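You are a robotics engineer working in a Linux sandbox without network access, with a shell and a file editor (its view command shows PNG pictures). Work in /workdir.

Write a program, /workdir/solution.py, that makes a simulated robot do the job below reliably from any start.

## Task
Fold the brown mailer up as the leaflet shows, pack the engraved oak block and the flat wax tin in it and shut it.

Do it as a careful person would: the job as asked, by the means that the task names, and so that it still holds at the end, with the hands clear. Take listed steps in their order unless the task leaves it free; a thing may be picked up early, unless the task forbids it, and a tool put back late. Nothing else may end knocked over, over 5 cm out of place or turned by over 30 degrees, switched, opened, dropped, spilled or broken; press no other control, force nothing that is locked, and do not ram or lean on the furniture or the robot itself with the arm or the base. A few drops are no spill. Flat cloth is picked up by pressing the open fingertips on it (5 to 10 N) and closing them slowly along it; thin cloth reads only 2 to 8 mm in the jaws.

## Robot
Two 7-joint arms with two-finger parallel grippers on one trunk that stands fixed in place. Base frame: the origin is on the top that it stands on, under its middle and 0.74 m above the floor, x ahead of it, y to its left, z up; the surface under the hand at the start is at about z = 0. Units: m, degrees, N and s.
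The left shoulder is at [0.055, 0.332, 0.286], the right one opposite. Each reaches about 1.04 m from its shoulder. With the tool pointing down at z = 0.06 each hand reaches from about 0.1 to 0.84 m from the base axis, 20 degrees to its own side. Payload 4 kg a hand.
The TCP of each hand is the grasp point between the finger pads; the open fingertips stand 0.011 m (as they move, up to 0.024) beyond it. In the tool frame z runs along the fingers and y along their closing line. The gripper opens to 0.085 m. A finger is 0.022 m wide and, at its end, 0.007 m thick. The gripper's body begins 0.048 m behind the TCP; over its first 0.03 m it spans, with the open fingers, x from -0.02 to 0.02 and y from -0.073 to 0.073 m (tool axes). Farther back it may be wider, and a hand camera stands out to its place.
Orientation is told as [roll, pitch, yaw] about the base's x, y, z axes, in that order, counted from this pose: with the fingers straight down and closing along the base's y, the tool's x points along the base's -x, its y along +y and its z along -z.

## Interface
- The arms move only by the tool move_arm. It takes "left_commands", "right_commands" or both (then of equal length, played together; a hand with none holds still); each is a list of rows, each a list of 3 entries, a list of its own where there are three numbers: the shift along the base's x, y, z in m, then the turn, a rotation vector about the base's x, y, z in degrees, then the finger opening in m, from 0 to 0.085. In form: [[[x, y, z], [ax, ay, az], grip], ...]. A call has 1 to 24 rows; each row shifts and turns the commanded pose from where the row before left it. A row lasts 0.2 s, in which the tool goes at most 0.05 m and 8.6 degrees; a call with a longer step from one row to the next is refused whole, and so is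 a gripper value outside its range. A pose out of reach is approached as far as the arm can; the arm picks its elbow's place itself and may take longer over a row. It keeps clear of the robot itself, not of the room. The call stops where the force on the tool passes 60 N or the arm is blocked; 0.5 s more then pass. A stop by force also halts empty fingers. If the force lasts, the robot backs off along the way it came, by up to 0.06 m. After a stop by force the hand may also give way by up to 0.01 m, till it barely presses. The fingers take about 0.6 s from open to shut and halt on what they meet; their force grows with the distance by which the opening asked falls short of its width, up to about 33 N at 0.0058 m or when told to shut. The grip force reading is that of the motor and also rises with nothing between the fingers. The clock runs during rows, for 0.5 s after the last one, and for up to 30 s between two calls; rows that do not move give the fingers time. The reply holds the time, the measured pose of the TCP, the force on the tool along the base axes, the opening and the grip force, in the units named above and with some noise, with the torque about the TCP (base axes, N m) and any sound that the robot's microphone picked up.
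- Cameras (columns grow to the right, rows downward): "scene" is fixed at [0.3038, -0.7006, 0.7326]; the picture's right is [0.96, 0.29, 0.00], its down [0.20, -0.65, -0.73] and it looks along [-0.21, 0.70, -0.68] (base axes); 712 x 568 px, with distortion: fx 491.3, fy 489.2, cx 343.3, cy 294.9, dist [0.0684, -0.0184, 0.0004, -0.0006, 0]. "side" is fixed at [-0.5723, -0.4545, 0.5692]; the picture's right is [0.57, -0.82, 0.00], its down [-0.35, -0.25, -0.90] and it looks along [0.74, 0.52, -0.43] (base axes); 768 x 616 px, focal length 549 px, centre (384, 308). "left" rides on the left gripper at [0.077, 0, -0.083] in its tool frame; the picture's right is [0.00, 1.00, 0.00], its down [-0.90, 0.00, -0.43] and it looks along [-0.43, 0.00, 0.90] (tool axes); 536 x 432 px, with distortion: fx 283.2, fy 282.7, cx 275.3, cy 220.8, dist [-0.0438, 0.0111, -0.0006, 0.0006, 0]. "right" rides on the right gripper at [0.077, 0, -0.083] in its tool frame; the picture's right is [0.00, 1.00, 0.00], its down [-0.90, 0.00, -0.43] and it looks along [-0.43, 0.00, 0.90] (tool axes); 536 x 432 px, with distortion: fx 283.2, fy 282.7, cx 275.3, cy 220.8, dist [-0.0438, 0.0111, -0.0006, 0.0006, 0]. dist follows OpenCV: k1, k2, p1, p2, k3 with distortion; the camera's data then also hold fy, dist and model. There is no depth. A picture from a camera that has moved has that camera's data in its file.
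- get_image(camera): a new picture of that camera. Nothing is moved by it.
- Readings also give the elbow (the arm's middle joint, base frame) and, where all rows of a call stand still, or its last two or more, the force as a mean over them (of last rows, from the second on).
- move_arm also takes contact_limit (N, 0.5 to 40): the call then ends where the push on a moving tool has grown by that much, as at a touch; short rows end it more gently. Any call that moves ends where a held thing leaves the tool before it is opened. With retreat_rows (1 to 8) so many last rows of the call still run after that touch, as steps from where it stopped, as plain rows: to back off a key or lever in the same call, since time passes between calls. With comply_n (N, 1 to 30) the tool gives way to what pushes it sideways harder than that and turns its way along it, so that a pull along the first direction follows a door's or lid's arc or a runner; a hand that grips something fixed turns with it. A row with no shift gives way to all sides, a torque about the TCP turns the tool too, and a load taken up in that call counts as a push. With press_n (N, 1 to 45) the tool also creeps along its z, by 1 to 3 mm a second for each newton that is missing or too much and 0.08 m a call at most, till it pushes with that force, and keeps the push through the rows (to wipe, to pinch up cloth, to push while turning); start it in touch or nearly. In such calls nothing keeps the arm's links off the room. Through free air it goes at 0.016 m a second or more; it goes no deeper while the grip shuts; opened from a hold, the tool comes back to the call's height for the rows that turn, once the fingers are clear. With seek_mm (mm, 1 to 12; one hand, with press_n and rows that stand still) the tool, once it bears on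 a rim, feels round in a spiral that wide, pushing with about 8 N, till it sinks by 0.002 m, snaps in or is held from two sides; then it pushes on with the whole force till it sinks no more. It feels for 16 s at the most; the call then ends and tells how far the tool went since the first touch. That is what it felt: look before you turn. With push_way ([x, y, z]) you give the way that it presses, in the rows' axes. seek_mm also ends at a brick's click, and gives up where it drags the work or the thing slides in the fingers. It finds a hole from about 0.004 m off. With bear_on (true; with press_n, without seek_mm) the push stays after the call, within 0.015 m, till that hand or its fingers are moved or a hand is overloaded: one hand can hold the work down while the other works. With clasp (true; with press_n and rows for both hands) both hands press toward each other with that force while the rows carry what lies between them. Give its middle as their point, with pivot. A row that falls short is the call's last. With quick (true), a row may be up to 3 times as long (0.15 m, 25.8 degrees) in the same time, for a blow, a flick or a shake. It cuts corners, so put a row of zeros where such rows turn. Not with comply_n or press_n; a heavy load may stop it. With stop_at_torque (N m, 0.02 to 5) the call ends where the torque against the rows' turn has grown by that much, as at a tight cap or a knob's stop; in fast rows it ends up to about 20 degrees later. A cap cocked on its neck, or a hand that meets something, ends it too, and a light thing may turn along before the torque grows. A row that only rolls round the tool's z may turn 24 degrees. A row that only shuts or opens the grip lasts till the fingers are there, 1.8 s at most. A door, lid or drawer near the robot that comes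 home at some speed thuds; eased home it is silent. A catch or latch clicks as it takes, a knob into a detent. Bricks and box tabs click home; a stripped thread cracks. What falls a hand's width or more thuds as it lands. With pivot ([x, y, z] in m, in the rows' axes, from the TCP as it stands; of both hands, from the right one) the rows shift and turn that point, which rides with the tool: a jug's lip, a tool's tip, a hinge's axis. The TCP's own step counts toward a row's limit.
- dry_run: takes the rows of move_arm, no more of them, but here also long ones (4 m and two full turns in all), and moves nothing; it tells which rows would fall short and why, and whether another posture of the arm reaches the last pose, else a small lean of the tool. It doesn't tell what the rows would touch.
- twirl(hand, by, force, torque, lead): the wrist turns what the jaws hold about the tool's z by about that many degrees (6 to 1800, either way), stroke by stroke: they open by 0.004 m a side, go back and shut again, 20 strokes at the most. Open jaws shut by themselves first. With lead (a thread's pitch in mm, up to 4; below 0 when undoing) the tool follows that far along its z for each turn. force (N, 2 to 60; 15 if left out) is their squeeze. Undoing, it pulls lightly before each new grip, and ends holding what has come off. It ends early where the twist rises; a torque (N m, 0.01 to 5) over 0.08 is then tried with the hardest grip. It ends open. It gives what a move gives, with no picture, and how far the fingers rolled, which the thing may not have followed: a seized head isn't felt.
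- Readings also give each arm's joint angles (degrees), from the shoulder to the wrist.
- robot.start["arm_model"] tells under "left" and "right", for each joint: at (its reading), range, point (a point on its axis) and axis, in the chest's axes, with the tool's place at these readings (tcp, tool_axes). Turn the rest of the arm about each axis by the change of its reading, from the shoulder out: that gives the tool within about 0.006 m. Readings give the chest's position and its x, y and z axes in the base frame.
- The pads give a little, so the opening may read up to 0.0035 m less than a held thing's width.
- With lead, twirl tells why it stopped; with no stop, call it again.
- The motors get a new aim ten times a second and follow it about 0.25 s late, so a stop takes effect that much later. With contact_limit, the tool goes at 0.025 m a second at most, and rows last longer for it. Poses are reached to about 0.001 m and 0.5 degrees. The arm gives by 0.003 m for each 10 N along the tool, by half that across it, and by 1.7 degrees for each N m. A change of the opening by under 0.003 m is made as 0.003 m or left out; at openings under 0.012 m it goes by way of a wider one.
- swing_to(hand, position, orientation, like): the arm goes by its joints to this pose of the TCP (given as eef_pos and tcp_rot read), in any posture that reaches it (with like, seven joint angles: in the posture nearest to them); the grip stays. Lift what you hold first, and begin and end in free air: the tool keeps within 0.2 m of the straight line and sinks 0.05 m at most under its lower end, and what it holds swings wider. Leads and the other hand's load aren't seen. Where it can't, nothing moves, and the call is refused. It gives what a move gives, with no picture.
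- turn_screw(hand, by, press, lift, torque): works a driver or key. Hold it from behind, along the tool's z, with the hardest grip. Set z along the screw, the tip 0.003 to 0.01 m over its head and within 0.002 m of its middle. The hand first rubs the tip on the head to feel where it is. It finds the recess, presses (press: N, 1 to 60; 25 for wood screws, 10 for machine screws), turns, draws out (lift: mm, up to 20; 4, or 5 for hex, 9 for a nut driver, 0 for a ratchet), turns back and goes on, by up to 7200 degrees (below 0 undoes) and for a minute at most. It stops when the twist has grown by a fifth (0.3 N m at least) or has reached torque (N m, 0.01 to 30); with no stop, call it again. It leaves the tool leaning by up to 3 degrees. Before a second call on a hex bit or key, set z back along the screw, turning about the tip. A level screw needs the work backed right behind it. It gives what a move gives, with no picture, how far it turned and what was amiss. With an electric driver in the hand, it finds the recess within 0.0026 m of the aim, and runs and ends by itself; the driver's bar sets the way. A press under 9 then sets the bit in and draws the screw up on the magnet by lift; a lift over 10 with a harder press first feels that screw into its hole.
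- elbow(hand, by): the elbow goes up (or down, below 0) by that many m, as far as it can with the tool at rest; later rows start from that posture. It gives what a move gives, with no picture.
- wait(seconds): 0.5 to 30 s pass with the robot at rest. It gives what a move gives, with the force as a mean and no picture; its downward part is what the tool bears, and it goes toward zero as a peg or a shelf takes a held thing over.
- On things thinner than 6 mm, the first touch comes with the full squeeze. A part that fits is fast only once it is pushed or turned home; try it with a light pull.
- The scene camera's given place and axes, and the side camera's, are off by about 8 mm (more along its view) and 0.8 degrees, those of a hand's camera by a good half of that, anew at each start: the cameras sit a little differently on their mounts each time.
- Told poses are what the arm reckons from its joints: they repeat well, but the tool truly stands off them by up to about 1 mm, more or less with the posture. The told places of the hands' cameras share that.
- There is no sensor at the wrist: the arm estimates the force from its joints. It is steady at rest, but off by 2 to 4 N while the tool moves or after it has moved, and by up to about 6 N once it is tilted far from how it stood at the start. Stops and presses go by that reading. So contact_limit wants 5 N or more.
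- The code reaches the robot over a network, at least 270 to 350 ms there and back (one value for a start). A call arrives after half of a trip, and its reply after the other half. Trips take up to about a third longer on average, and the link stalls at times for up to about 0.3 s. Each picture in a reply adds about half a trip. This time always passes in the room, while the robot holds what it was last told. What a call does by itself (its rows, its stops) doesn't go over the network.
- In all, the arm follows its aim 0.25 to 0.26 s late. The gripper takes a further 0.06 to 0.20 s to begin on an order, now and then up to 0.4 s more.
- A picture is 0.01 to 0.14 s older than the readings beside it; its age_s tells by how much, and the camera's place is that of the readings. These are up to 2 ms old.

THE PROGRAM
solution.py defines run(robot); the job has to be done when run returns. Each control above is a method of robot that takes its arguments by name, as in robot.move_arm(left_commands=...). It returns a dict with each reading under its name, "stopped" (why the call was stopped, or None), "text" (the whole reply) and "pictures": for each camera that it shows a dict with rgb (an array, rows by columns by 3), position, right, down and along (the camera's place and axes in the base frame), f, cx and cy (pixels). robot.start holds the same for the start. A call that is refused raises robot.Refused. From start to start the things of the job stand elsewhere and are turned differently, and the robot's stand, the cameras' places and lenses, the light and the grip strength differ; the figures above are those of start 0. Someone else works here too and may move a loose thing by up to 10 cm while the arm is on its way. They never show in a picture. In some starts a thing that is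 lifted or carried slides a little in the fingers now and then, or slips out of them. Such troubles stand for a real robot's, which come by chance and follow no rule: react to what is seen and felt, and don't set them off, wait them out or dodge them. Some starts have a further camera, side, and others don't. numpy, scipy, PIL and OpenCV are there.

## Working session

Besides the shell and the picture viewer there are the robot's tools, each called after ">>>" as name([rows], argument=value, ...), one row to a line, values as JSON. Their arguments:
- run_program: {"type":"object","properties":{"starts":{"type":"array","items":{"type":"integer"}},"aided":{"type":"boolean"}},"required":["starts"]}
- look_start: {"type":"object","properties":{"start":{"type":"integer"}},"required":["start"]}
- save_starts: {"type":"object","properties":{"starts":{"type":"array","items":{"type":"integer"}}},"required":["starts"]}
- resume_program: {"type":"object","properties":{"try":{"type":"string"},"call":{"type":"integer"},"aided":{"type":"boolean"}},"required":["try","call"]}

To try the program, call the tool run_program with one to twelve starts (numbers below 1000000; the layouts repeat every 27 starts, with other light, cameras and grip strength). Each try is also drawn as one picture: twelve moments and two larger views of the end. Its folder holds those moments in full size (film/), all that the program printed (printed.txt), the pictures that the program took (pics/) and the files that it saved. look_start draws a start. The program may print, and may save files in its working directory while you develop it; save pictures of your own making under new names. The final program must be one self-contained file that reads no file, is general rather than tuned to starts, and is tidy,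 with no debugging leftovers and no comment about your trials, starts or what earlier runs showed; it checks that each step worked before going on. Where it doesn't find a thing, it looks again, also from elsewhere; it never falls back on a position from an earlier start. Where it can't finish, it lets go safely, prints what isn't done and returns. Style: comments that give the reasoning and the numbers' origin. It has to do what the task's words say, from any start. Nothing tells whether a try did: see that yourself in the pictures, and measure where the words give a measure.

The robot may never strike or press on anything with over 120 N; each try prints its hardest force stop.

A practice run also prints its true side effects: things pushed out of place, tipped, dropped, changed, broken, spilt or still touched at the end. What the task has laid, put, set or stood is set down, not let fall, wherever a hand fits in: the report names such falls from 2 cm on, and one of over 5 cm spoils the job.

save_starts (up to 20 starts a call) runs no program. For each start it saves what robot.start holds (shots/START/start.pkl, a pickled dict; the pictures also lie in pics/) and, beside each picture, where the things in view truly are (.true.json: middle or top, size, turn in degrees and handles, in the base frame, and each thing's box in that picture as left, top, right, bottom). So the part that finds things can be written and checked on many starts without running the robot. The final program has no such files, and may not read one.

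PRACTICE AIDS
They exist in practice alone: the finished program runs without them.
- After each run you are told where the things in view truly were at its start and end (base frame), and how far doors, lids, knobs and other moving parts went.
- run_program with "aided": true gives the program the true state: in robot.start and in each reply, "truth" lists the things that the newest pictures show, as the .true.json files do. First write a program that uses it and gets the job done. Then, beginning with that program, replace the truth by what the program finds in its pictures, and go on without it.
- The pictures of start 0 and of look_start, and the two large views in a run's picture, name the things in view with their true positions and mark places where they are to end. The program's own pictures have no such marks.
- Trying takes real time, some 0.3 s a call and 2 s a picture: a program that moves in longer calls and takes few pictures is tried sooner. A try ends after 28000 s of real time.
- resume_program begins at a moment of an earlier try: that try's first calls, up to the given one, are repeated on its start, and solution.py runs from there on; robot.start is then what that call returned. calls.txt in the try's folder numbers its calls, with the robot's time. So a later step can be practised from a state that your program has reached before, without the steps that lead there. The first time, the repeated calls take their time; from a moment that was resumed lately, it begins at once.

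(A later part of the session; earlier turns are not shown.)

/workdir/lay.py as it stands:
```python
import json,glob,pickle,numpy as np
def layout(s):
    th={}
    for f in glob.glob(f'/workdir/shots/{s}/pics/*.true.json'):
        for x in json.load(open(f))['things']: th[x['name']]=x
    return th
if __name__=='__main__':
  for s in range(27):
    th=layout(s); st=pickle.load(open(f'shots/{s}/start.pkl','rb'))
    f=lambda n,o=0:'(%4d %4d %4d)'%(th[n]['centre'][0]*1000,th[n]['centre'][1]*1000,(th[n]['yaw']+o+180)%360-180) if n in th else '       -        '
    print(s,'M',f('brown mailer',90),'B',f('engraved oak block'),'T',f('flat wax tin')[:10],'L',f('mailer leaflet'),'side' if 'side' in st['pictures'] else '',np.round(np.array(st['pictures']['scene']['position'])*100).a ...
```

```bash
cd /workdir; cat src/motion.py; echo ------; cat src/dev.py; echo -----; cat x1.py; echo ----; cat x2.py; echo ----; cat x3.py; echo ----; cat vt.py; echo; echo ----; cat t10.py
```

```text
TIP=24.
BASE={'left':vec(60,330,286),'right':vec(60,-330,286)}
SIDE={'left':1,'right':-1}
OTHER={'left':'right','right':'left'}
class Rig:
    def __init__(s,robot):
        s.robot=robot; s.last=robot.start; s.at={}; s.g={}
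        for h in BASE: s.at[h]=s.measured(h); s.g[h]=min(85,s.last[h+'_grip_width']*1000)
    def measured(s,h):
        R=Rotation.from_euler('xyz',s.last[h+'_tcp_rot'],degrees=True).as_matrix()@DOWN
        return Frame(R,vec(*s.last[h+'_eef_pos'])*1000+R[:,2]*TIP)
    def width(s,h): return s.last[h+'_grip_width']*1000
    def force(s,h): return vec(*s.last[h+'_force'])
    def play(s,plan,step=40,swing=8,**kw):
        """plan: hand -> [(Frame, opening)]; the hands reach their keys together"""
        R={h:[] for h in plan}; now={h:(s.at[h],s.g[h]) for h in plan}
        for i in range(max(map(len,plan.values()))):
            leg={}; n=1
            for h,keys in plan.items():
                (T,g),(K,g1)=now[h],keys[min(i,len(keys)-1)]
                now[h]=K,g if g1 is None else g1
                leg[h]=T,g,turn_of(K.R@T.R.T),K.p-T.p,now[h][1]-g
                n=int(max(n,np.ceil(np.linalg.norm(leg[h][3])/step),np.ceil(np.linalg.norm(leg[h][2])/swing)))
            for h,(T,g,rv,d,dg) in leg.items():
                R[h]+=[(Frame(turn(rv*j/n)@T.R,T.p+d*j/n),g+dg*j/n) for j in range(1,n+1)]
        n=len(R[h])
        for i in range(0,n,24):
            cmd={}
            for h in R:
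                T=s.at[h]; cmd[h+'_commands']=rows=[]
                for K,g in R[h][i:i+24]:
                    rows.append([list((K.p-K.R[:,2]*TIP-T.p+T.R[:,2]*TIP)/1000),list(turn_of(K.R@T.R.T)),float(np.clip(g,0,85))/1000]); T=K
                s.at[h],s.g[h]=T,g
            s.last=s.robot.move_arm(**cmd,**kw)
            if s.last['stopped'] or 'out of reach' in s.last['text']:
                for h in R: s.at[h]=s.measured(h)
                if 'out of reach' in s.last['text']: raise RuntimeError([l for l in s.last['text'].split('\n') if 'reach' in l or 'angles' in l or 'eef' in l])
                return False
        return True
    def path(s,h,M,keys,**kw):
        """keys: (tip[,R[,g]]) in frame M"""
        out=[]; R=M.R.T@s.at[h].R
        for k in keys:
            R=R if len(k)<2 or k[1] is None else k[1]
            out.append((M@Frame(R,k[0]),k[2] if len(k)>2 else None))
        return s.play({h:out},**kw)
    def go(s,h,M,tip,R=None,g=None,**kw): return s.path(h,M,[(tip,R,g)],**kw)
    def grip(s,h,g): return s.play({h:[(s.at[h],g)]})
    def posture(s,h,T):
        """lean toward x, y; camera bearing from the arm's outward direction; wrist bearing and distance from the shoulder"""
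        z=-T.R[:,2]; W=T.p+334*z-BASE[h]; out=np.degrees(np.arctan2(W[1],W[0]))
        return vec(np.degrees(np.arctan2(z[0],z[2])),np.degrees(np.arctan2(z[1],z[2])),out+wrap(np.degrees(np.arctan2(T.R[1,0],T.R[0,0]))-out),out,np.hypot(*W[:2]))
    def transit_keys(s,h,T,g=None,high=290):
        A=s.at[h]; a,b=s.posture(h,A),s.posture(h,T)
        z0,z1=max(high,A.p[2]),max(high,T.p[2])
        n=int(max(1,np.ceil(np.abs(b-a)[:4].max()/16)))
        keys=[(Frame(A.R,(*A.p[:2],z0)),None)] if z0>A.p[2]+1 else []
        for t in np.arange(1,n+1)/n:
            lu,lv,cam,out,rad=a+(b-a)*t; R=aim(lu,lv,cam)
            rad-=max(0,rad-270)*np.sin(np.pi*t)*min(1,abs(b[3]-a[3])/120)
            p=BASE[h]+rad*vec(cosd(out),sind(out),0)+334*R[:,2]
            keys.append((Frame(R,(*p[:2],z0+(z1-z0)*t)),g))
        return keys+[(T,g)]
    def transit(s,h,M,tip,R,g=None,high=290,**kw):
        return s.play({h:s.transit_keys(h,M@Frame(R,tip),g,high)},step=45,swing=8.3,**kw)
    def press(s,h,M,tip,depth=10):
        """down to a touch, then `depth` mm further"""
        s.go(h,M,vec(*tip)-vec(0,0,8),contact_limit=7,step=5)
        z=s.at[h].p[2]
        s.go(h,M,(tip[0],tip[1],z-depth),step=5)
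        return z
WORLD=Frame()
def _sync(s,h): s.at[h]=s.measured(h)
Rig.sync=_sync
MIRROR=np.diag([1,-1,1.])
def joints(h,T):
    R,p=(T.R,T.p) if h=='left' else (MIRROR@T.R@MIRROR,MIRROR@T.p)
    W=p-334*R[:,2]-BASE['left']; d=np.clip(np.linalg.norm(W),200,734)
    out=np.degrees(np.arctan2(W[1],W[0]))
    j4=180-np.degrees(np.arccos((421**2+314**2-d*d)/(2*421*314)))
    j2=np.degrees(np.arctan2(np.hypot(*W[:2]),W[2])-np.arccos((421**2+d*d-314**2)/(2*421*d)))
    a,j6,c=Rotation.from_matrix((turn([0,0,out])@turn([0,j2+j4,0])).T@R).as_euler('ZYZ',degrees=True)
    if abs(a)>135: a,j6,c=wrap(a+180),-j6,c+180
    return vec(-out,j2,0,j4,a,j6,wrap(c-180))
def _swing(s,h,T):
    s.last=s.robot.swing_to(hand=h,position=list((T.p-T.R[:,2]*TIP)/1000),orientation=list(Rotation.from_matrix(T.R@DOWN).as_euler('xyz',degrees=True)),like=list(joints(h,T)))
    s.at[h]=T
    if s.last['stopped']: raise RuntimeError(s.last['text'])
def _travel(s,h,T,g=None,high=150):
    A=s.at[h]; a,b=s.posture(h,A),s.posture(h,T)
    if abs(a[3]-b[3])<40: s.play({h:s.transit_keys(h,T,g,high)},step=45,swing=8.3); return
    z0,z1=max(high,A.p[2]),max(high,T.p[2])
    if z0>A.p[2]+1: s.play({h:[(Frame(A.R,(*A.p[:2],z0)),None)]})
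    n=int(np.ceil(abs(a[3]-b[3])/65))
    for t in np.arange(1,n+1)/n:
        lu,lv,cam,out,rad=a+(b-a)*t; R=aim(lu,lv,cam)
        rad-=max(0,rad-265)*np.sin(np.pi*t)
        p=BASE[h]+rad*vec(cosd(out),sind(out),0)+334*R[:,2]
        s.swing(h,Frame(R,(*p[:2],z0+(z1-z0)*t)))
    if g is not None: s.grip(h,g)
    s.play({h:[(T,None)]})
Rig.swing=_swing; Rig.travel=_travel
Rig.transit=lambda s,h,M,tip,R,g=None,high=150: s.travel(h,M@Frame(R,tip),g,high)
------
np.set_printoptions(suppress=True,precision=1,linewidth=200)
SHORT={'front wall':'front','back wall':'back','lid':'lid','tuck flap':'tuck'}
for a,n in(('left','L'),('right','R')):
    for k,v in(('front ear','fear'),('back ear','bear'),('outer wall','outer'),('wall top','top'),('inner wall','inner'),('lid wing','wing')): SHORT[a+' '+k]=v+n
class Truth:
    def __init__(s,rig): s.rig=rig; s.ang={}; s.things={}; s.M=None
    def take(s,lst,tag='',pr=True):
        th={x['name']:x for x in lst}; s.things.update(th); new={}
        for k,x in th.items():
            if 'now' in x and k[13:] in SHORT: new[SHORT[k[13:]]]=x['now']
        s.ang.update(new); m=th.get('brown mailer')
        if m:
            yaw=m['yaw']+90; c=vec(*m['centre'])*1000
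            F=panel_frames(s.ang); A=[(0,0)];B=[c[:2]]
            for k,x in th.items():
                if 'pivot' in x and k[13:] in('left outer wall','right outer wall','back wall','front wall'):
                    A.append(PANELS[SHORT[k[13:]]][1]); B.append(vec(*x['pivot'][:2])*1000)
            A=np.array(A,float);B=np.array(B)
            s.M=flat(*(B-A@turn([0,0,yaw])[:2,:2].T).mean(0),yaw)
        if pr: print('TRUE',tag,(s.M.p[:2],round(s.M.yaw),'z',m['centre'][2],'tilt',m['tilt']) if m else None,' '.join(f'{k}={v:.0f}' for k,v in sorted(new.items()) if abs(v)>1))
        return s.M
    def __call__(s,tag='',cam='scene',pr=True): return s.take(s.rig.robot.get_image(camera=cam)['truth'],tag,pr)
def st(rig,M,h,tag=''):
    r=rig.last; T=rig.measured(h)
    ex=[l[:140] for l in r['text'].split('\n') if not l.startswith(('t:','left_','right_','chest','stopped')) and 'joints allow' not in l]
    print(tag,h[0],r['t'],M.inv(T.p),'F',M.R.T@rig.force(h),'g',round(rig.width(h),1),round(r[h+'_grip_force']),'q',[round(x) for x in r[h+'_joint angles']],r['stopped'] or '',ex or '')
def short(T,tag,cam='scene'):
    M=T('',cam,pr=False); print(tag,M.p[:2],round(M.yaw),{k:T.ang.get(k) for k in('lid','wingL','wingR','tuck','front','back')}); return M
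-----
def run(robot):
  try:
    a=Arms(robot); T=Truth(robot); M=T.take(robot.start['truth'])
    a.play({h:[(a.at[h].at_height(360),85)] for h in SIDE})
    for x,y in((270,520),(300,150)):
        for h,s in SIDE.items(): a.swing(h,pose(x,y,400,0,0,0).on_side(s))
        for h in SIDE: M=T(h)
    print(fm(M))
    a.swing('left',pose(260,330,300,0,0,0))
    if abs(M.yaw)<90: d=wrap(18-M.yaw); N=flat(180,125,18); G=M.inverse()@Frame(aim(0,0,90),M((0,-30,3-shortfall(85))))
    else: N=flat(215,0,M.yaw+60); G=M.inverse()@Frame(aim(0,0,20),M((-20,0,3-shortfall(85))))
    a.travel('right',(M@G).shifted(0,0,60)); a.move('right',(M@G).shifted(0,0,8)); a.touch_down('right',M@G,2); st(a,M,'right')
    G=G.at_height(a.at['right'].p[2]); a.move('right',N@G,step=15); st(a,N,'right'); print('want',fm(N),'got',fm(T('right')))
    a.move('right',(N@G).shifted(0,0,100)); print(fm(T('right')))
  except Trouble as e: print('ERR',repr(e)[-700:])
----
def run(robot):
  try:
    a=Arms(robot); T=Truth(robot); M=T('right'); h='right'
    def drag(dx,dy,dyaw,n,step=15):
        A=a.measured(h); a.at[h]=A; M=T(h); B=Frame(turn([0,0,dyaw])@A.R,A.p+(dx,dy,0)); N=B@A.inverse()@M
        a.move(h,B,step=step,press_n=n); st(a,N,h); print(n,(dx,dy,dyaw),'want',fm(N),'got',fm(T(h)))
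    drag(0,0,0,12); drag(0,-60,0,12); drag(0,0,30,12); drag(0,-60,0,25); drag(0,0,30,25)
    a.move(h,a.measured(h).at_height(20)); a.grip(h,0); a.touch_down(h,a.at[h].at_height(3),3)
    drag(0,0,0,12); drag(0,-60,0,12); drag(-30,0,0,6)
  except Trouble as e: print('ERR',repr(e)[-700:])
----
def run(robot):
  try:
    a=Arms(robot)
    a.play({h:[(a.at[h].at_height(360),85)] for h in SIDE})
    for p in(pose(270,520,400,0,0,0),pose(300,150,400,0,0,0),pose(230,190,300,0,0,-75),pose(220,170,300,0,0,90)):
        for h,s in SIDE.items(): a.swing(h,p.on_side(s))
        for h in SIDE: robot.get_image(camera=h)
  except Trouble as e: print('ERR',repr(e)[-700:])
----
import glob,json,cv2,numpy as np
def load(f):
    c=json.load(open(f[:-4]+'.json')); c['rgb']=cv2.imread(f)[:,:,::-1].copy(); return c
def pics(run):
    return [(f.split('_')[-1][:-4],load(f)) for f in sorted(glob.glob(f'runs/{run}/pics/*.png')) if '/000_' not in f and f.split('_')[-1][:-4] in('left','right')]
def truth(s):
    th={}
    for f in glob.glob(f'shots/{s%27}/pics/*.true.json'):
        d=json.load(open(f)); d=d if isinstance(d,list) else d.get('things',d)
        th.update({x['name']:x for x in d})
    return list(th.values())
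def grid(ims,n,out,w=400):
    ims=[cv2.resize(i if i.ndim==3 else np.dstack([i]*3),(w,round(w*i.shape[0]/i.shape[1])),interpolation=cv2.INTER_AREA) for i in ims]
    while len(ims)%n: ims.append(ims[0]*0)
    cv2.imwrite(out,np.vstack([np.hstack(ims[i:i+n]) for i in range(0,len(ims),n)])[:,:,::-1])
RUNS=['050_start%d'%s for s in(28,32,33,37,38,41,45,49)]

----
from vt import *
import time,sys
for f in('a_geo','b_arms','c_eyes','dbg'): exec(open(f'final/{f}.py').read())
class Fake:
    Refused=KeyError
    def __init__(s): s.start={}; s.set({h:pose(300,150,400,0,0,0).on_side(k) for h,k in SIDE.items()})
    def set(s,at):
        for h,T in at.items():
            q=posture(h,T); W=from_shoulder(h,T); e=SHOULDER+UPPER_ARM*vec(sind(q[1])*cosd(-q[0]),sind(q[1])*sind(-q[0]),cosd(q[1]))
            s.start.update({h+'_tcp_rot':Rotation.from_matrix(T.R@DOWN).as_euler('xyz',degrees=True),h+'_eef_pos':T.backed(TIP).p/1000,h+'_grip_width':.085,h+'_elbow':e*(1,SIDE[h],1)/1000})
    def get_image(s,camera): return {'pictures':{camera:s.pic}}
POSES=(pose(270,520,400,0,0,0),pose(300,150,400,0,0,0),pose(230,190,300,0,0,-75),pose(220,170,300,0,0,90))
def survey(r):
    P=pics(r); rb=Fake(); E=Eyes(None); V=[]
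    for i in(2,3,0,1,4,5,6,7):
        h,c=P[i]; rb.set({hh:POSES[i//2].on_side(k) for hh,k in SIDE.items()}); E.arms=Arms(rb); rb.pic=c; V.append(E.view(h)); V[-1].rgb=cv2.undistort(c['rgb'],V[-1].lens,np.array(c['dist'],float))
    return E,V
if __name__=='__main__':
  ims=[];maps=[]
  for r in RUNS:
    s=int(r.split('start')[1]); T=Truth(None); M=T.take(truth(s)); E,V=survey(r); t=time.time()
    N=E.find_blank(V); print(s,fm(M),fm(N),round(float(E.score),2),[np.r_[m.p,turn_of(m.R)*10] for m in E.mount.values()],round(time.time()-t,1))
    sh=mailer_shape(N,{})
    for n,k in(('block','engraved oak block'),('tin','flat wax tin')):
        B=E.find_item(n,V,sh); x=T.things.get(k); print('   ',n,fm(B),round(float(E.score),2),x and (x['centre'],x['yaw']))
    P=shares(V); maps.append(np.uint8(np.clip(np.dstack([P['brown'],P['green'],P['bare']]),0,1)*255)[::-1,::-1])
    if s==33:
      for v in V:
        im=v.rgb.copy(); im[~v.clear]//=2; im[~v.clear,2]+=80
        for x,y in v.pixels(edge_points(sh)[v.rim(sh)]): cv2.circle(im,(int(round(x)),int(round(y))),1,(255,0,0),-1)
        ims.append(im)
  grid(ims,4,'v/a.png'); grid(maps,4,'v/b.png',430)
```

```bash
cd /workdir; cat e2.py; echo -----; cat e3.py; echo ------; cat e4.py; echo -----; cat e6.py; python3 lay.py
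```

```text
def run(robot):
    r=Rig(robot); T=Truth(r); M=flat(159.4,135.8,24); h='left'
    R=aim(35,0,0); r.at[h]=M@Frame(R,behind({'back':135},'back',(61.4+52,0),R))
    for a in (145,155,165,172):
        r.go(h,M,behind({'back':a},'back',(61.4+52,0),R),R,step=4); st(r,M,h); st(r,M,'right'); T(str(a),'scene')
        if T.ang['back']>152: break
    robot.wait(seconds=5); T('held','scene')
    K=[(behind({'back':a},'back',(61.4+52,0),R),) for a in range(150,70,-10)]
    r.path(h,M,K+[((120,0,45),),((170,0,45),)],step=15); robot.wait(seconds=1); T('free','scene'); T('free',h)
-----
def run(robot):
    r=Rig(robot); T=Truth(r); M=T.take(robot.start['truth'],pr=False)
    v0=-30; R=aim(0,0,180)
    r.play({'right':r.transit_keys('right',M@Frame(R,(-150,v0,290)),0),'left':r.transit_keys('left',Frame(aim(0,0,90),(330,300,290)),0)})
    M=T('start','right',pr=False)
    r.transit('left',M,(35,v0+10,25),aim(30,12,90)); r.go('left',M,(35,v0+10,12))
    r.press('left',M,(35,v0+10,6),12)
    M=T('start','right',pr=False)
    r.go('right',M,(-148,v0,12)); r.go('right',M,(-146,v0,-1.2),step=5)
    K=[((-132.5,v0,-1.2),)]
    for a in range(5,61,5):
        rad=np.interp(a,[0,25,45,90],[60,58,63,67]); z=1.5+67*sind(a)-np.interp(a,[0,25,45],[2.7,8,15])
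        K.append(((-61.4-11-rad*cosd(a)-1.5*sind(a),v0,z),))
    r.path('right',M,K,step=5)
    def arc(a): return ((behind({'front':a},'front',(-61.4-52,v0),R) if a>90 else (-61.4-12.5-67*cosd(a),v0,min(53,67*sind(a)-14))),)
    out=[]; cur=60
    for goal,hold in ((60,6),(90,0),(90,6),(120,0),(120,2),(120,8),(140,0),(140,8),(155,8),(170,8)):
        r.path('right',M,[arc(a) for a in list(np.arange(cur,goal,12))+[goal]],step=14)
        if hold: robot.wait(seconds=hold)
        T('','right',pr=False); a=T.ang['front']; f=np.linalg.norm(r.force('right'))
        cur=max(20,goal*.4)
        r.path('right',M,[arc(a) for a in list(np.arange(goal,cur,-15))+[cur]],step=25)
        T('','right',pr=False); out.append(f"{a:.0f}/{hold}s/{f:.1f}N>{T.ang['front']:.0f}")
    robot.wait(seconds=20); T('','right',pr=False)
    print(' '.join(out),'later',T.ang['front'])
------
def run(robot):
    r=Rig(robot); T=Truth(r); s=1; h='left'; o='right'; M=stand(s,232,66)
    G=r.at[o]
    P=sided(s,(-8,280,12),aim(20,32,80)); r.transit(h,M,P.p,P.R,0,high=130); st(r,M,h)
    r.play({o:[(Frame(G.R,G.p+vec(6,0,38)),0)]},step=10); st(r,M,o); T('pitched',h); T('','scene')
    hand(r,h,M,s,[(-8,270,8,20,32,80),(-8,246,8,20,32,80)],step=10); st(r,M,h); T('under',h)
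    K=[sided(s,*wall_key(*k,u=0)) for k in WALL]
    r.play({o:[(G,0)],h:[(M@K[0],0)]},step=10); st(r,M,h); T('down',h)
    def part(i,j): r.play({h:[(M@K[k],WALL[k][6]) for k in range(i,j)]},step=14); st(r,M,h); T(str(WALL[j-1][:3]),h)
    for i,j in((1,4),(4,7),(7,9),(9,11),(11,12),(12,13)): part(i,j)
    r.go(h,M,(0,s*99,22),sided(s,(0,0,0),aim(0,0,0)).R,14); r.grip(h,0); st(r,M,h); T('pinched',h)
    r.grip(h,45); st(r,M,h); r.go(h,M,(0,s*99,130)); T('free',h); T('free','scene')
-----
def run(robot):
    r=Rig(robot); T=Truth(r); M=T('','scene'); G=M.inverse()@r.at['left']
    r.transit('right',WORLD,(280,-200,170),aim(0,0,90)); M=carry(r,'left',G,flat(232,0,0)); let_go(r,'left',M,-1)
    pack(r,T,'left',M,(170,595),96,52,(2,-24),180); st(r,WORLD,'left')
    r.transit('left',WORLD,(280,200,170),aim(0,0,-90))
    h='right'; R=aim(6,0,0); xy=(37,-109)
    r.transit(h,WORLD,(*xy,60),R,75,high=150); r.go(h,WORLD,(*xy,2),step=20); r.grip(h,0); st(r,WORLD,h)
    r.go(h,WORLD,(60,-110,150))
    R=turn([0,0,135])@R; r.transit(h,M,(0,38,100),R,high=150); r.go(h,M,(0,38,6),step=20); st(r,M,h); r.grip(h,62); r.go(h,M,(0,38,130),step=25); T('packed',h)
    print({k:v['centre'] for k,v in T.things.items() if k in('flat wax tin','engraved oak block')})
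    r.transit(h,WORLD,(250,-160,170),aim(0,0,0)); M=T('','scene')
    G=pinch_front(r,'left',M,-1,z=30); raise_lid(r,T,-1,G); let_go(r,'left',M,-1)
    r.transit('left',WORLD,(200,150,210),aim(0,0,-90),high=210); r.transit('right',WORLD,(300,-210,250),aim(0,0,90),high=250); M=T('','scene'); robot.wait(seconds=.5)
    crease_wings(r,T,M,T.ang['lid']); robot.wait(seconds=1)
0 M ( 201  155   -9) B ( 170  595   96) T (  37 -109 L ( 431 -262  -95) side [ 30 -70  73] [17 66 32] [37  5 29]  [0.1, 0.052, 0.019]
1 M ( 137   46    3) B ( 353  367  -67) T ( 255 -182 L ( 437 -311  -93) side [-21 -47  93] [46 42 23] [38 -2 33]  [0.1, 0.052, 0.019]
2 M ( 188  133    7) B ( 115  637  -56) T ( 150 -185 L ( 432 -220  -98) side [-94 -77 114] [ 6 80 24] [37  4 31]  [0.1, 0.052, 0.019]
3 M ( 196 -142 -161) B ( 207 -478 -158) T (  50  234 L        -         side [ 83  89 155] [37 -4 34] [ 45 -57  31]  
4 M ( 210  180  156) B (  70 -149 -175) T ( 140  617 L (-107  618   82) side [121 103 130] [ 6 68 33] [37  6 29]  
5 M ( 173  -80  178) B ( 209 -435  -59) T (  84  156 L        -         side [63 70 65] [37 -5 32] [ 39 -49  30]  
6 M ( 116  157    0) B ( 272  565  -87) T ( 156 -213 L ( 428 -216  -95) side [-36  75 122] [50 56 24] [38  2 31]  
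7 M ( 126 -115    3) B (  62  181   60) T ( 195 -444 L ( 382 -574  -96) side [  6 -37 151] [37 -4 24] [ 41 -52  30]  
8 M ( 201  117  -27) B ( 173  425 -132) T ( 242 -147 L        -         side [-90 -73 134] [ 6 80 28] [37  6 32]  
9 M ( 169  159   13) B ( 145  552   86) T ( 121 -228 L ( 441 -226  -96) side [-94 -81 114] [ 6 80 29] [37  5 28]  
10 M ( 205  -94  153) B ( 194 -449  -10) T ( 151  205 L        -         side [100 114 127] [54 -4 30] [  6 -80  28]  
11 M ( 145 -119  -15) B ( 335   81  127) T (  59 -544 L ( 392 -576  -96) side [-24  40  64] [37 -5 29] [ 44 -46  32]  
12 M ( 195  127  -23) B ( 276  426   70) T ( 243 -129 L ( 441 -326  -96) side [ 38 -63  94] [51 56 26] [38  2 32]  
13 M ( 171  139 -167) B (  59 -208   34) T ( 314  508 L        -         side [108 -96 109] [43 62 26] [38  2 23]  
14 M ( 142  146  163) B ( 201 -122  110) T (  51  610 L        -         side [37 97 82] [39 46 31] [38  1 29]  
15 M ( 207  -83 -168) B ( 185 -560 -154) T (  36  155 L        -         side [100  78 154] [37 -4 24] [  6 -80  28]  
16 M ( 153  132   14) B ( 171  568  -43) T (  23 -103 L ( 433 -311  -96) side [-31 -52  91] [21 78 27] [38  2 31]  
17 M ( 173  111    8) B ( 262  386  -89) T ( 156 -222 L        -         side [-25 -41  92] [42 50 29] [37  6 33]  
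18 M ( 213   86   -8) B ( 358  300   38) T (  78 -214 L ( 430 -322  -99) side [ -65 -114  119] [47 46 27] [45 -8 26]  
19 M ( 200  126   25) B ( 181  427   92) T ( 140 -210 L        -         side [ 28 -78  73] [38 50 33] [38  3 32]  
20 M ( 110  161   -1) B ( 249  489  -36) T ( 119 -151 L ( 405 -270  -97) side [-23 -63 127] [42 62 26] [37  6 26]  
21 M ( 120 -135  177) B ( 221 -455  -53) T ( 212  301 L        -         side [ 6 61 93] [54 -5 33] [ 41 -58  29]  
22 M ( 141  120 -174) B (  15 -143   27) T ( 287  480 L        -         side [42 97 69] [43 46 26] [37  3 25]  
23 M ( 160  144 -162) B (  54 -176   43) T ( 232  455 L        -         side [ 38 108  67] [44 55 31] [38  3 26]  
24 M ( 176   87  -13) B ( 175  400  -37) T ( 221 -133 L        -         side [-31 -69 119] [45 57 27] [38  3 26]  
25 M ( 147  160   -1) B ( 190  494  -43) T ( 101 -225 L ( 431 -317  -92) side [-52 -99 143] [ 6 68 34] [38  1 33]  
26 M ( 191   86  -16) B ( 192  543   77) T ( 205 -330 L        -         side [ 30 106 131] [ 9 80 25] [37  3 28]  
```

```bash
cd /workdir; cat src/core.py; cat model.py; cat mont.py; ls runs | tail -80
```

```text
import numpy as np, cv2, time
from scipy.spatial.transform import Rotation

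def sind(a): return np.sin(np.radians(a))
def cosd(a): return np.cos(np.radians(a))
def vec(*a): return np.array(a,float)
def unit(v):
    v=np.asarray(v,float); return v/np.linalg.norm(v)
def turn(v): return Rotation.from_rotvec(np.asarray(v,float),degrees=True).as_matrix()
def turn_of(R): return Rotation.from_matrix(R).as_rotvec(degrees=True)
def wrap(a): return (a+180)%360-180
DOWN=np.diag([-1.,1.,-1.])
def aim(lu=0,lv=0,cam=180):
    """tool axes: wrist leaning lu deg toward +u, lv toward +v; camera side toward azimuth cam"""
    z=-unit([np.tan(np.radians(lu)),np.tan(np.radians(lv)),1])
    x=vec(cosd(cam),sind(cam),0); x[2]=-(x[:2]@z[:2])/z[2]; x=unit(x)
    return np.array([x,np.cross(z,x),z]).T
def axes(z,x):
    z=unit(z); x=unit(np.asarray(x,float)-z*np.dot(x,z)); return np.array([x,np.cross(z,x),z]).T
def tip_len(g):
    # four-bar finger: 57.5 mm link
    return 24-57.5*(1-np.sqrt(1-((g/2-5.6)/57.5)**2))
class Frame:
    def __init__(s,R=None,p=(0,0,0)):
        s.R=np.eye(3) if R is None else R; s.p=np.asarray(p,float)
    def __call__(s,q): return np.asarray(q,float)@s.R.T+s.p
    def inv(s,q): return (np.asarray(q,float)-s.p)@s.R
    def __matmul__(s,o): return Frame(s.R@o.R,s(o.p))
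    def inverse(s): return Frame(s.R.T,-s.p@s.R)
    @property
    def yaw(s): return np.degrees(np.arctan2(s.R[1,0],s.R[0,0]))
def flat(x,y,yaw): return Frame(turn([0,0,yaw]),(x,y,0))

def _panels():
    P={'base':(None,None,None,[(-61.4,-103.2),(61.4,-103.2),(61.4,103.2),(-61.4,103.2)]),
       'front':('base',(-61.4,0),(-1,0),[(-61.4,-100),(-61.4,100),(-128.5,100),(-128.5,11),(-121,8),(-117.5,0),(-121,-8),(-128.5,-11),(-128.5,-100)]),
       'back':('base',(61.4,0),(1,0),[(61.4,-100),(128.5,-100),(128.5,100),(61.4,100)]),
       'lid':('back',(128.5,0),(1,0),[(128.5,-92),(248,-92),(248,92),(128.5,92)]),
       'tuck':('lid',(248,0),(1,0),[(248,-88),(291,-88),(305,-82),(311,-68),(311,68),(305,82),(291,88),(248,88)])}
    for s,n in((1,'L'),(-1,'R')):
        m=lambda pts:[(u,s*v) for u,v in pts][::s]
        P['fear'+n]=('front',(0,s*100),(0,s),m([(-65,100),(-65,158.5),(-111,158.5),(-126,132),(-127,100)]))
        P['bear'+n]=('back',(0,s*100),(0,s),m([(65,100),(127,100),(126,132),(111,158.5),(65,158.5)]))
        P['outer'+n]=('base',(0,s*103.2),(0,s),m([(-63,103.2),(63,103.2),(63,170.2),(-63,170.2)]))
        P['top'+n]=('outer'+n,(0,s*170.2),(0,s),m([(-60,170.2),(60,170.2),(60,177),(-60,177)]))
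        P['inner'+n]=('top'+n,(0,s*177),(0,s),m([(-59,177),(59,177),(56,243.5),(-56,243.5)]))
        P['wing'+n]=('lid',(0,s*92),(0,s),m([(131,92),(243,92),(223,151),(185,151),(165,143),(145,122),(131,95)]))
    return P
PANELS=_panels()
def panel_frames(ang):
    F={}
    for n,(par,h,d,_) in PANELS.items():
        if par is None: F[n]=Frame(); continue
        R=turn(np.cross([*d,0],[0,0,1])*ang.get(n,0)); h=vec(*h,1.5)
        F[n]=F[par]@Frame(R,h-R@h)
    return F
import sys; sys.path.insert(0,'/workdir/src')
from core import *
import pickle, functools
np.set_printoptions(suppress=True,precision=1,linewidth=160)
def prims(g):
    h=g/2; zt=tip_len(g); a=38.9-45.8*g/85; D=(30.6+31.7*cosd(a),-83.5+31.7*sind(a))
    boxes={'pad':((-11,h,zt-38),(11,h+7,zt)),'fol':((-11,h+2,zt-44),(11,h+12,zt-9)),
           'base':((-30,0,-104),(30,42,-68)),'cam':((30,0,-116),(100,25,-83)),'sbox':((-57,0,-126),(-30,20,-86)),'mod':((30,0,-165),(83,45,-141))}
    caps={'kn':((h+6,zt-45),(h+24,zt-51),6,14),'coup':((h+24,zt-51),D,7,11),'drv':((30.6,-83.5),D,8,11),'spr':((13.2,-77.5),(h+6,zt-44),6,19.5)}
    cyl={'body':(38,-138,-104),'wrist':(46,-355,-138)}
    return boxes,caps,cyl
def _ext(*d):
    d=np.stack(d,-1); return np.linalg.norm(np.maximum(d,0),axis=-1)+np.minimum(d.max(-1),0)
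def sdf_parts(q,g):
    x,y,z=q[:,0],np.abs(q[:,1]),q[:,2]; B,C,Y=prims(g); out={}
    for n,(lo,hi) in B.items():
        out[n]=_ext(np.maximum(lo[0]-x,x-hi[0]),np.maximum(lo[1]-y,y-hi[1]) if lo[1]>0 else y-hi[1],np.maximum(lo[2]-z,z-hi[2]))
    for n,(a,b,r,w) in C.items():
        a=np.array(a);d=np.array(b)-a; t=np.clip(((y-a[0])*d[0]+(z-a[1])*d[1])/(d@d),0,1)
        out[n]=_ext(np.hypot(y-a[0]-t*d[0],z-a[1]-t*d[1])-r,np.abs(x)-w)
    for n,(r,z0,z1) in Y.items(): out[n]=_ext(np.hypot(x,y)-r,np.maximum(z0-z,z-z1))
    return out
@functools.lru_cache(None)
def hand_pts(g):
    G=np.stack(np.meshgrid(np.arange(-60,102,5.),np.arange(-75,76,5.),np.arange(-360,30,5.),indexing='ij'),-1).reshape(-1,3)
    f=lambda q:np.min(list(sdf_parts(q,g).values()),0)
    d=f(G); k=np.abs(d)<2.6; G=G[k]; d=d[k]
    n=np.stack([f(G+e*.01)-d for e in np.eye(3)],-1)/.01
    G=G-n*d[:,None]
    return G[(G[:,2]>-110)|(np.arange(len(G))%3==0)]
@functools.lru_cache(None)
def panel_pts(n,step=4):
    poly=np.array(PANELS[n][3],np.float32); out=[]
    for a,b in zip(poly,np.roll(poly,-1,0)):
        k=max(1,int(np.linalg.norm(b-a)/2)); out+=list(a+(b-a)*np.arange(k)[:,None]/k)
    lo,hi=poly.min(0),poly.max(0)
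    for u in np.arange(lo[0],hi[0],step):
        for v in np.arange(lo[1],hi[1],step):
            if cv2.pointPolygonTest(poly,(float(u),float(v)),False)>0: out.append((u,v))
    out=np.array(out,float); return np.c_[out,np.full(len(out),1.5)]
def tcp_frame(tip,R,g): return Frame(R,np.asarray(tip,float)-R[:,2]*24)
def vs_panels(T,g,ang,M=Frame()):
    res=[]
    for n,F in panel_frames(ang).items():
        d=sdf_parts(T.inv(M(F(panel_pts(n)))),g)
        res+=[(v.min()-1.5,k,n) for k,v in d.items()]
    return sorted(res)
def env_d(P,leaf=True):
    x,y,z=P.T; out={}
    out['mastbase']=_ext(np.hypot(x,y)-52,z-48)
    out['plate']=_ext(np.abs(x+20)-90,np.abs(y)-28,np.abs(z-102)-14)
    out['pole']=np.hypot(x+np.maximum(z-110,0)*.176,y)-21
    out['armbase']=_ext(np.hypot(x-60,np.abs(y)-330)-48,z-335)
    if leaf:
        out['leaflet']=_ext((310+np.maximum(y+270,0)*.1+.5*z-x)*.894,y-0,z-268)
        out['wall']=530-x
    return out
def vs_env(T,g,leaf=True):
    P=T(hand_pts(round(g))); d=env_d(P,leaf); r=[(v.min(),'hand',k) for k,v in d.items()]
    r.append((P[hand_pts(round(g))[:,2]<-18,2].min(),'hand','table'))
    return sorted(r)
def vs_hand(T1,g1,T2,g2):
    d=sdf_parts(T1.inv(T2(hand_pts(round(g2)))),g1); return sorted((v.min(),k,'other') for k,v in d.items())
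S0=pickle.load(open('/workdir/shots/0/start.pkl','rb'))
class Arm:
    def __init__(s,h,start=S0):
        m=start['arm_model'][h]; s.q0=np.array(m['at']); s.rng=np.array(m['range']); c=np.array(start['chest position'])
        s.pt=(np.array(m['point'])+c)*1000; s.ax=np.array([unit(a) for a in m['axis']]); s.T0=Frame(Rotation.from_matrix(np.array(m['tool_axes']).T).as_matrix(),(np.array(m['tcp'])+c)*1000)
        s.q=np.array(start[h+'_joint angles'],float); s.h=h
    def fk(s,q):
        F=Frame(); pts=[];axs=[]
        for i in range(7):
            pts.append(F(s.pt[i])); axs.append(F.R@s.ax[i])
            R=turn(s.ax[i]*(q[i]-s.q0[i])); F=F@Frame(R,s.pt[i]-R@s.pt[i])
        return F@s.T0,np.array(pts),np.array(axs)
    def ik(s,T,q=None,it=12,k=.15):
        q=(s.q if q is None else q).copy()
        for i in range(it):
            F,p,a=s.fk(q); e=np.r_[T.p-F.p,np.radians(turn_of(T.R@F.R.T))*200]
            J=np.r_[np.cross(a,F.p-p).T,a.T*200]; free=np.ones(7)
            for _ in range(3):
                Jf=J*free; Ji=Jf.T@np.linalg.inv(Jf@Jf.T+25*np.eye(6))
                w=np.zeros(7); w[2]=-k*np.radians(q[2])*(i<it-3)
                dq=np.degrees(Ji@e+(np.eye(7)-Ji@Jf)@(w*free))
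                dq*=min(1,15/max(abs(dq).max(),1e-9))
                bad=(q+dq<s.rng[:,0])|(q+dq>s.rng[:,1])
                if not bad.any(): break
                free[bad]=0
            q=np.clip(q+dq,s.rng[:,0],s.rng[:,1])
        F,p,a=s.fk(q)
        return q,np.linalg.norm(T.p-F.p),np.linalg.norm(turn_of(T.R@F.R.T))
    def seed(s,T):
        """analytic-ish elbow-up seed"""
        W=T.p-310*T.R[:,2]; az=np.degrees(np.arctan2(W[1]-s.pt[0,1],W[0]-s.pt[0,0])); sg=s.ax[0,2]
        best=None
        for j5 in(0,60,-60):
            for j6 in(40,-30):
                q=vec(az*sg,25,0,125,j5,j6,0)
                F=s.fk(q)[0]; a=s.fk(q)[2][6]
                q[6]=np.clip(np.degrees(np.arctan2(np.cross(F.R[:,0],T.R[:,0])@a,F.R[:,0]@T.R[:,0])),-170,170)
                q,e,r=s.ik(T,q,30); c=e*10+r*30+abs(q[2])+abs(q[4])*.3
                if best is None or c<best[0]: best=(c,q)
        s.q=best[1]; return s.q
SH={'left':vec(60,330,286),'right':vec(60,-330,286)}
def check(keys,M,h,other=None,leaf=True,lim=12,ik=True,tag=''):
    """keys: list of (tip,R,g,angles) in the mailer frame"""
    arm=Arm(h); print('==',tag,h)
    for i,(tip,R,g,ang) in enumerate(keys):
        T=M@tcp_frame(tip,R,g); r=vs_panels(T,g,ang,M)+vs_env(T,g,leaf)
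        if other: r+=vs_hand(T,g,M@tcp_frame(*other[:3]),other[2])[:1]
        seen=set();txt=[]
        for d,a,b in sorted(r):
            k=(a in('pad','fol'),b)
            if d<(lim if b!='other' else 40) and k not in seen: seen.add(k); txt.append(f'{a}/{b} {d:.0f}')
        W=T.p-310*T.R[:,2]; s=''
        if ik:
            if i==0: arm.seed(T)
            else:
                for t in np.arange(1,5)/4: arm.q,e,re=arm.ik(Frame(turn(turn_of(T.R@Tp.R.T)*t)@Tp.R,Tp.p+(T.p-Tp.p)*t),it=6)
            arm.q,e,re=arm.ik(T,it=5); s=' '.join(f'{x:.0f}' for x in arm.q)+(f' ERR {e:.0f} {re:.0f}' if e>1 or re>1 else '')
        Tp=T
        print(np.round(tip).astype(int),f'W{np.linalg.norm(W-SH[h]):.0f}',s,'|',', '.join(txt))
def draw(M,ang,hands,out='v/a.png',views=((-150,25),(-90,0),(180,0),(180,89)),k=1.0,c=None):
    ims=[]; c=M.p+vec(0,0,120) if c is None else c
    for az,el in views:
        a=-vec(cosd(az)*cosd(el),sind(az)*cosd(el),sind(el)); r=unit(np.cross(a,[0,0,1])); d=np.cross(a,r)
        im=np.full((520,620,3),255,np.uint8); pr=lambda P:np.c_[(P-c)@r*k+310,(P-c)@d*k+260].astype(np.int32)
        for n,F in panel_frames(ang).items():
            P=np.array(PANELS[n][3],float); cv2.polylines(im,[pr(M(F(np.c_[P,np.full(len(P),1.5)])))],True,(30,90,160),1,cv2.LINE_AA)
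        for (tip,R,g,*_),col in zip(hands,((200,60,0),(0,140,0),(0,0,200),(120,0,120))):
            for x,y in pr((M@tcp_frame(tip,R,g))(hand_pts(round(g)))): cv2.circle(im,(int(x),int(y)),0,col)
        ims.append(im)
    cv2.imwrite(out,np.vstack([np.hstack(ims[:2]),np.hstack(ims[2:])]) if len(ims)==4 else np.hstack(ims))
if __name__=='__main__':
    for s in (1,5,9):
        st=pickle.load(open(f'shots/{s}/start.pkl','rb'))
        for h in SH:
            T=Arm(h).fk(st[h+'_joint angles'])[0]; print(T.p,np.array(st[h+'_eef_pos'])*1000,T.R[:,0])
    draw(flat(220,0,0),dict(front=90,back=90,fearL=90,bearL=45,outerR=45),[((-61,-60,3),aim(0,0,-90),3),((0,120,60),aim(0,0,180),85)])
def touch(ang,name,uv,R,g=0,z=None):
    """tip at which the hand just touches the outside of the panel near uv"""
    F=panel_frames(ang)[name]; n=-F.R[:,2]; p=F((*uv,0))+n*30; P=F(panel_pts(name,2))
    if z is not None: p[2]=z
    for i in range(12):
        d=np.min(list(sdf_parts(tcp_frame(p,R,g).inv(P),g).values()))-1.5; p=p-n*d*.9
    return p
MI=np.diag([1,-1,1.])
def mir(k):
    tip,R,g,A=k; A={(n[:-1]+{'L':'R','R':'L'}[n[-1]] if n[-1] in 'LR' else n):a for n,a in A.items()}
    return (MI@np.asarray(tip,float),MI@R@MI,g,A)
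import sys,cv2,numpy as np
def mont(files,out,cols=3,w=600,labels=None):
    ims=[]
    for i,f in enumerate(files):
        im=cv2.imread(f) if isinstance(f,str) else f
        h=int(im.shape[0]*w/im.shape[1]); im=cv2.resize(im,(w,h),interpolation=cv2.INTER_AREA if w<im.shape[1] else cv2.INTER_CUBIC)
        lab=labels[i] if labels else (f[-34:] if isinstance(f,str) else str(i))
        cv2.putText(im,lab,(3,14),0,0.45,(0,255,255),1)
        ims.append(im)
    H=max(i.shape[0] for i in ims)
    ims=[np.pad(i,((0,H-i.shape[0]),(0,0),(0,0))) for i in ims]
    while len(ims)%cols: ims.append(ims[0]*0)
    cv2.imwrite(out,np.vstack([np.hstack(ims[i:i+cols]) for i in range(0,len(ims),cols)]))
if __name__=='__main__':
    mont(sys.argv[4:],sys.argv[1],int(sys.argv[2]),int(sys.argv[3]))
003_start0
004_start18
005_start18
006_start18
007_start18
008_start18
009_start18
010_start18
011_start18
012_start18
013_start22
014_start22
015_start0
016_start0
017_start0
017_start18
017_start26
017_start27
018_start0
019_start0
020_start0
021_start0
022_start0
023_start0
024_start0
025_start0
026_start0
027_start0
028_start0
029_start0
030_start0
031_start0
032_start0
033_start0
034_start0
035_start0
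036_start0
037_start0
038_start0
039_start0
040_start0
041_start0
042_start0
043_start0
044_start0
045_start0
046_start0
047_start0
048_start3
048_start4
048_start7
048_start8
049_start4
050_start28
050_start32
050_start33
050_start37
050_start38
050_start41
050_start45
050_start49
```

View /workdir/start0/pics/000_scene.png

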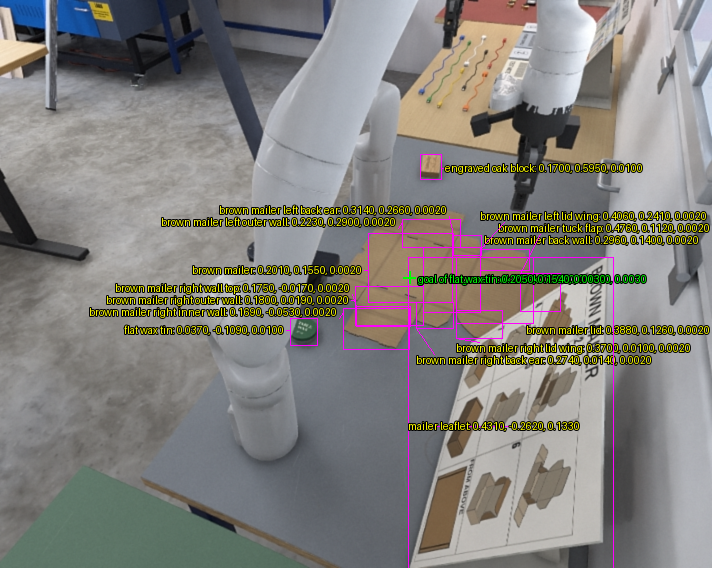

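```bash
cd /workdir; cat lay.py; cat top.py | head -50; cat t11.py | head -60; echo ------; cat t12.py | head -70
```

```text
import json,glob,pickle,numpy as np
def layout(s):
    th={}
    for f in glob.glob(f'/workdir/shots/{s}/pics/*.true.json'):
        for x in json.load(open(f))['things']: th[x['name']]=x
    return th
if __name__=='__main__':
  for s in range(27):
    th=layout(s); st=pickle.load(open(f'shots/{s}/start.pkl','rb'))
    f=lambda n,o=0:'(%4d %4d %4d)'%(th[n]['centre'][0]*1000,th[n]['centre'][1]*1000,(th[n]['yaw']+o+180)%360-180) if n in th else '       -        '
    print(s,'M',f('brown mailer',90),'B',f('engraved oak block'),'T',f('flat wax tin')[:10],'L',f('mailer leaflet'),'side' if 'side' in st['pictures'] else '',np.round(np.array(st['pictures']['scene']['position'])*100).astype(int),np.round(np.array(st['left_eef_pos'])*100).astype(int),np.round(np.array(st['right_eef_pos'])*100).astype(int),[k for k in th if not k.startswith(('brown','engr','flat','mailer'))] or '',th['engraved oak block']['size'] if s<3 else '')
from rect import *
from mont import mont
import sys
ims=[];lab=[]
for s in map(int,sys.argv[2:]):
    c=load(f'shots/{s}/pics/000_scene')
    k=300
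    X,Y=np.meshgrid(np.arange(.7,-.35,-1/k),np.arange(.8,-.8,-1/k),indexing='ij')
    m=project(c,np.stack([X,Y,X*0],-1)).astype(np.float32)
    im=cv2.remap(c['rgb'][:,:,::-1],m[...,0],m[...,1],cv2.INTER_LINEAR)
    px=lambda x,y:(int((.8-y)*k),int((.7-x)*k))
    for x in np.arange(-.3,.71,.1):
        for y in np.arange(-.8,.81,.1): cv2.circle(im,px(x,y),1,(0,0,255),-1)
    for p in((0,0),(.06,.33),(.06,-.33)): cv2.circle(im,px(*p),int(.047*k),(0,255,0),1)
    cv2.line(im,px(.5,.8),px(.5,-.8),(255,0,0),1)
    ims.append(im);lab.append(str(s))
mont(ims,sys.argv[1],4,480,lab)
from t10 import *
import t10
acc=np.zeros((700*2,600*2));cnt=acc.copy()
for r in RUNS:
    s=int(r.split('start')[1]); T=Truth(None); M=T.take(truth(s)); E,V=survey(r); N=E.find_blank(V)
    def mounts(n): return {hand: Frame(turn(p[3:]), p[:3]) for hand, p in zip(SIDE, n[3:].reshape(2, 6))}
    sh=mailer_shape(N,{}); P=edge_points(sh); out=[]
    for v in V:
        k=v.rim(sh); d=sample(v.outside['brown'],v.pixels(P[k])); out.append(f'{k.sum()}:{np.median(d):.2f}/{np.median(abs(d-np.median(d))):.2f}' if k.sum() else '-')
        U,W=np.meshgrid(np.arange(-150,350,.5),np.arange(-275,275,.5),indexing='ij'); Q=N(np.c_[U.ravel(),W.ravel(),np.full(U.size,1.5)])
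        px=v.pixels(Q); c=sample(np.float32(v.clear),px)>.99; b=sample(np.float32(v.masks['brown']),px)
        acc[:1000,:1100]+=(b*c).reshape(U.shape); cnt[:1000,:1100]+=c.reshape(U.shape)
    print(s,N.p[:2]-M.p[:2],' '.join(out))
m=(acc/np.maximum(cnt,1))[:1000,:1100]; np.save('v/mean.npy',m)
im=np.uint8(np.dstack([m]*3)*200)
for n,p in PANELS.items(): cv2.polylines(im,[np.int32((np.array(p[3])+(150,275))[:,::-1]*2*16)],True,(0,0,255),1,cv2.LINE_AA,4)
cv2.imwrite('v/a.png',im)
h=(m+m[:,::-1])/2
c=max(cv2.findContours(np.uint8(h>.5),cv2.RETR_EXTERNAL,cv2.CHAIN_APPROX_NONE)[0],key=len)
p=cv2.approxPolyDP(c,1.6,True)[:,0][:,::-1]/2-(150,274.75); print([tuple(map(float,x.round(1))) for x in p if x[1]>-1])
------
import t10
from t10 import *
src=open('final/c_eyes.py').read()
D=[]
for r in RUNS:
    s=int(r.split('start')[1]); T=Truth(None); M=T.take(truth(s)); D.append((s,M,T,*survey(r)))
for w,nf,tol in((2,8,'12, 5, 2, 1'),(2,20,'12, 5, 2, 2, 1, 1'),(8,8,'12, 5, 2, 1'),(20,8,'12, 5, 2, 1'),(8,8,'12, 5, 3, 3')):
    g=t10.__dict__; exec(src[src.index('def fit('):src.index('def misfit')].replace('2 * (trial',f'{w} * (trial').replace('max_nfev=8',f'max_nfev={nf}').replace('12, 5, 2, 1',tol),g)
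    er=[]
    for s,M,T,E,V in D:
        N=E.find_blank(V); er.append(N.p[:2]-M.p[:2])
    print(w,nf,tol,np.array(er).ravel(),np.sqrt((np.array(er)**2).sum(1).mean()))
```

```bash
cd /workdir; for r in 020 021 022 023 024 025 026 027 028 029 030 031 032 033 034 035 036 037 038 039 040 041 042 043 044 045 046 047; do echo -n "$r: "; wc -l < runs/${r}_start0/calls.txt; done | tr '\n' ' '; echo; cat runs/024_start0/printed.txt | cut -c1-220 | tail -30; echo; cat runs/025_start0/printed.txt | cut -c1-220 | tail -30
```

```text
020: 67 021: 53 022: 54 023: 61 024: 72 025: 81 026: 109 027: 144 028: 133 029: 139 030: 135 031: 141 032: 206 033: 252 034: 223 035: 233 036: 252 037: 256 038: 280 039: 281 040: 306 041: 323 042: 351 043: 301 044: 342 045: 323 046: 353 047: 351 
 l 117.6 [200.1  -0.4  12.5] F [-0.8 -1.6 -1.9] g 0.0 q [8, 48, 5, 104, -22, 61, -11]  
TRUE in (array([160. , 135.8]), 24, 'z', 0.002, 'tilt', 0) back=31 front=76 lid=26 tuck=1
 l 120.6 [120.2  -0.6  35.7] F [ 0.2 -2.3 -1.4] g 0.0 q [12, 41, 3, 118, -25, 54, -12]  
TRUE in (array([160., 136.]), 24, 'z', 0.002, 'tilt', 0) back=44 front=76 lid=32 tuck=1
 l 123.1 [78.  -0.7 46.5] F [ 3.3 -3.  -1.9] g 0.0 q [14, 38, 1, 124, -28, 50, -14]  
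TRUE 85 (array([160., 136.]), 24, 'z', 0.002, 'tilt', 0) back=83 front=76 lid=26 tuck=1
 l 125.7 [39.  -0.9 36.5] F [13.2 -0.3  2.4] g 0.0 q [18, 38, -1, 130, -33, 44, -12]  
 r 125.7 [-25.1   0.1   4.3] F [-2.8 -6.5 19.5] g 0.0 q [81, 41, -7, 108, 24, 29, 97]  
TRUE 135 (array([159.4, 135.8]), 24, 'z', 0.002, 'tilt', 0) back=129 front=76 lid=-34 tuck=-1
TRUE free (array([159.4, 135.8]), 24, 'z', 0.002, 'tilt', 0) back=68 front=76 lid=-8 tuck=-1

 l 127.3 [27.2 -1.5 34.8] F [12.3 -1.   4.9] g 0.0 q [18, 38, -2, 132, -34, 42, -12]  
 r 127.3 [-25.3   1.    4.3] F [-4.4 -6.  19.4] g 0.0 q [81, 41, -7, 108, 24, 29, 97]  
TRUE 145 (array([156. , 134.8]), 24, 'z', 0.002, 'tilt', 0) back=136 bearL=-4 bearR=-4 front=76 lid=-49 tuck=-1
 l 129.4 [18.6 -2.4 31.7] F [17.3 -0.2  7.4] g 0.0 q [19, 38, -3, 133, -36, 40, -11]  
 r 129.4 [-26.6   1.    4.3] F [-5.9 -5.5 19.7] g 0.0 q [81, 41, -7, 108, 24, 29, 97]  
TRUE 155 (array([154.6, 134.6]), 24, 'z', 0.002, 'tilt', 0) back=144 bearL=-20 bearR=-20 front=76 lid=-61 tuck=-1
 l 131.6 [14.8 -2.7 28.8] F [18.8  0.3 20.4] g 0.0 q [19, 38, -4, 134, -37, 38, -11]  
 r 131.6 [-26.6   1.    4.3] F [-5.8 -5.3 19.8] g 0.0 q [81, 41, -7, 108, 24, 29, 97]  
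TRUE 165 (array([154.6, 134.6]), 24, 'z', 0.002, 'tilt', 0) back=148 bearL=-32 bearR=-32 front=76 lid=-67 tuck=-1
 l 133.5 [11.9 -2.6 23.3] F [16.9 -1.1 18.9] g 0.0 q [19, 39, -4, 134, -38, 37, -10]  
 r 133.5 [-26.7   1.1   4.3] F [-6.2 -5.  19.9] g 0.0 q [81, 41, -7, 108, 24, 29, 97]  
TRUE 172 (array([154.6, 134.6]), 24, 'z', 0.002, 'tilt', 0) back=159 bearL=-70 bearR=-70 front=76 lid=-80 tuck=-1
TRUE held (array([154.4, 134.4]), 24, 'z', 0.002, 'tilt', 0) back=160 bearL=-74 bearR=-74 front=76 lid=-81 tuck=-1
TRUE free (array([154.4, 134.6]), 24, 'z', 0.002, 'tilt', 0) back=88 bearL=-41 bearR=-41 front=76 lid=-42 tuck=-1
TRUE free (array([154.4, 134.6]), 24, 'z', 0.002, 'tilt', 0) back=88 bearL=-41 bearR=-41 front=76 lid=-42 tuck=-1
```

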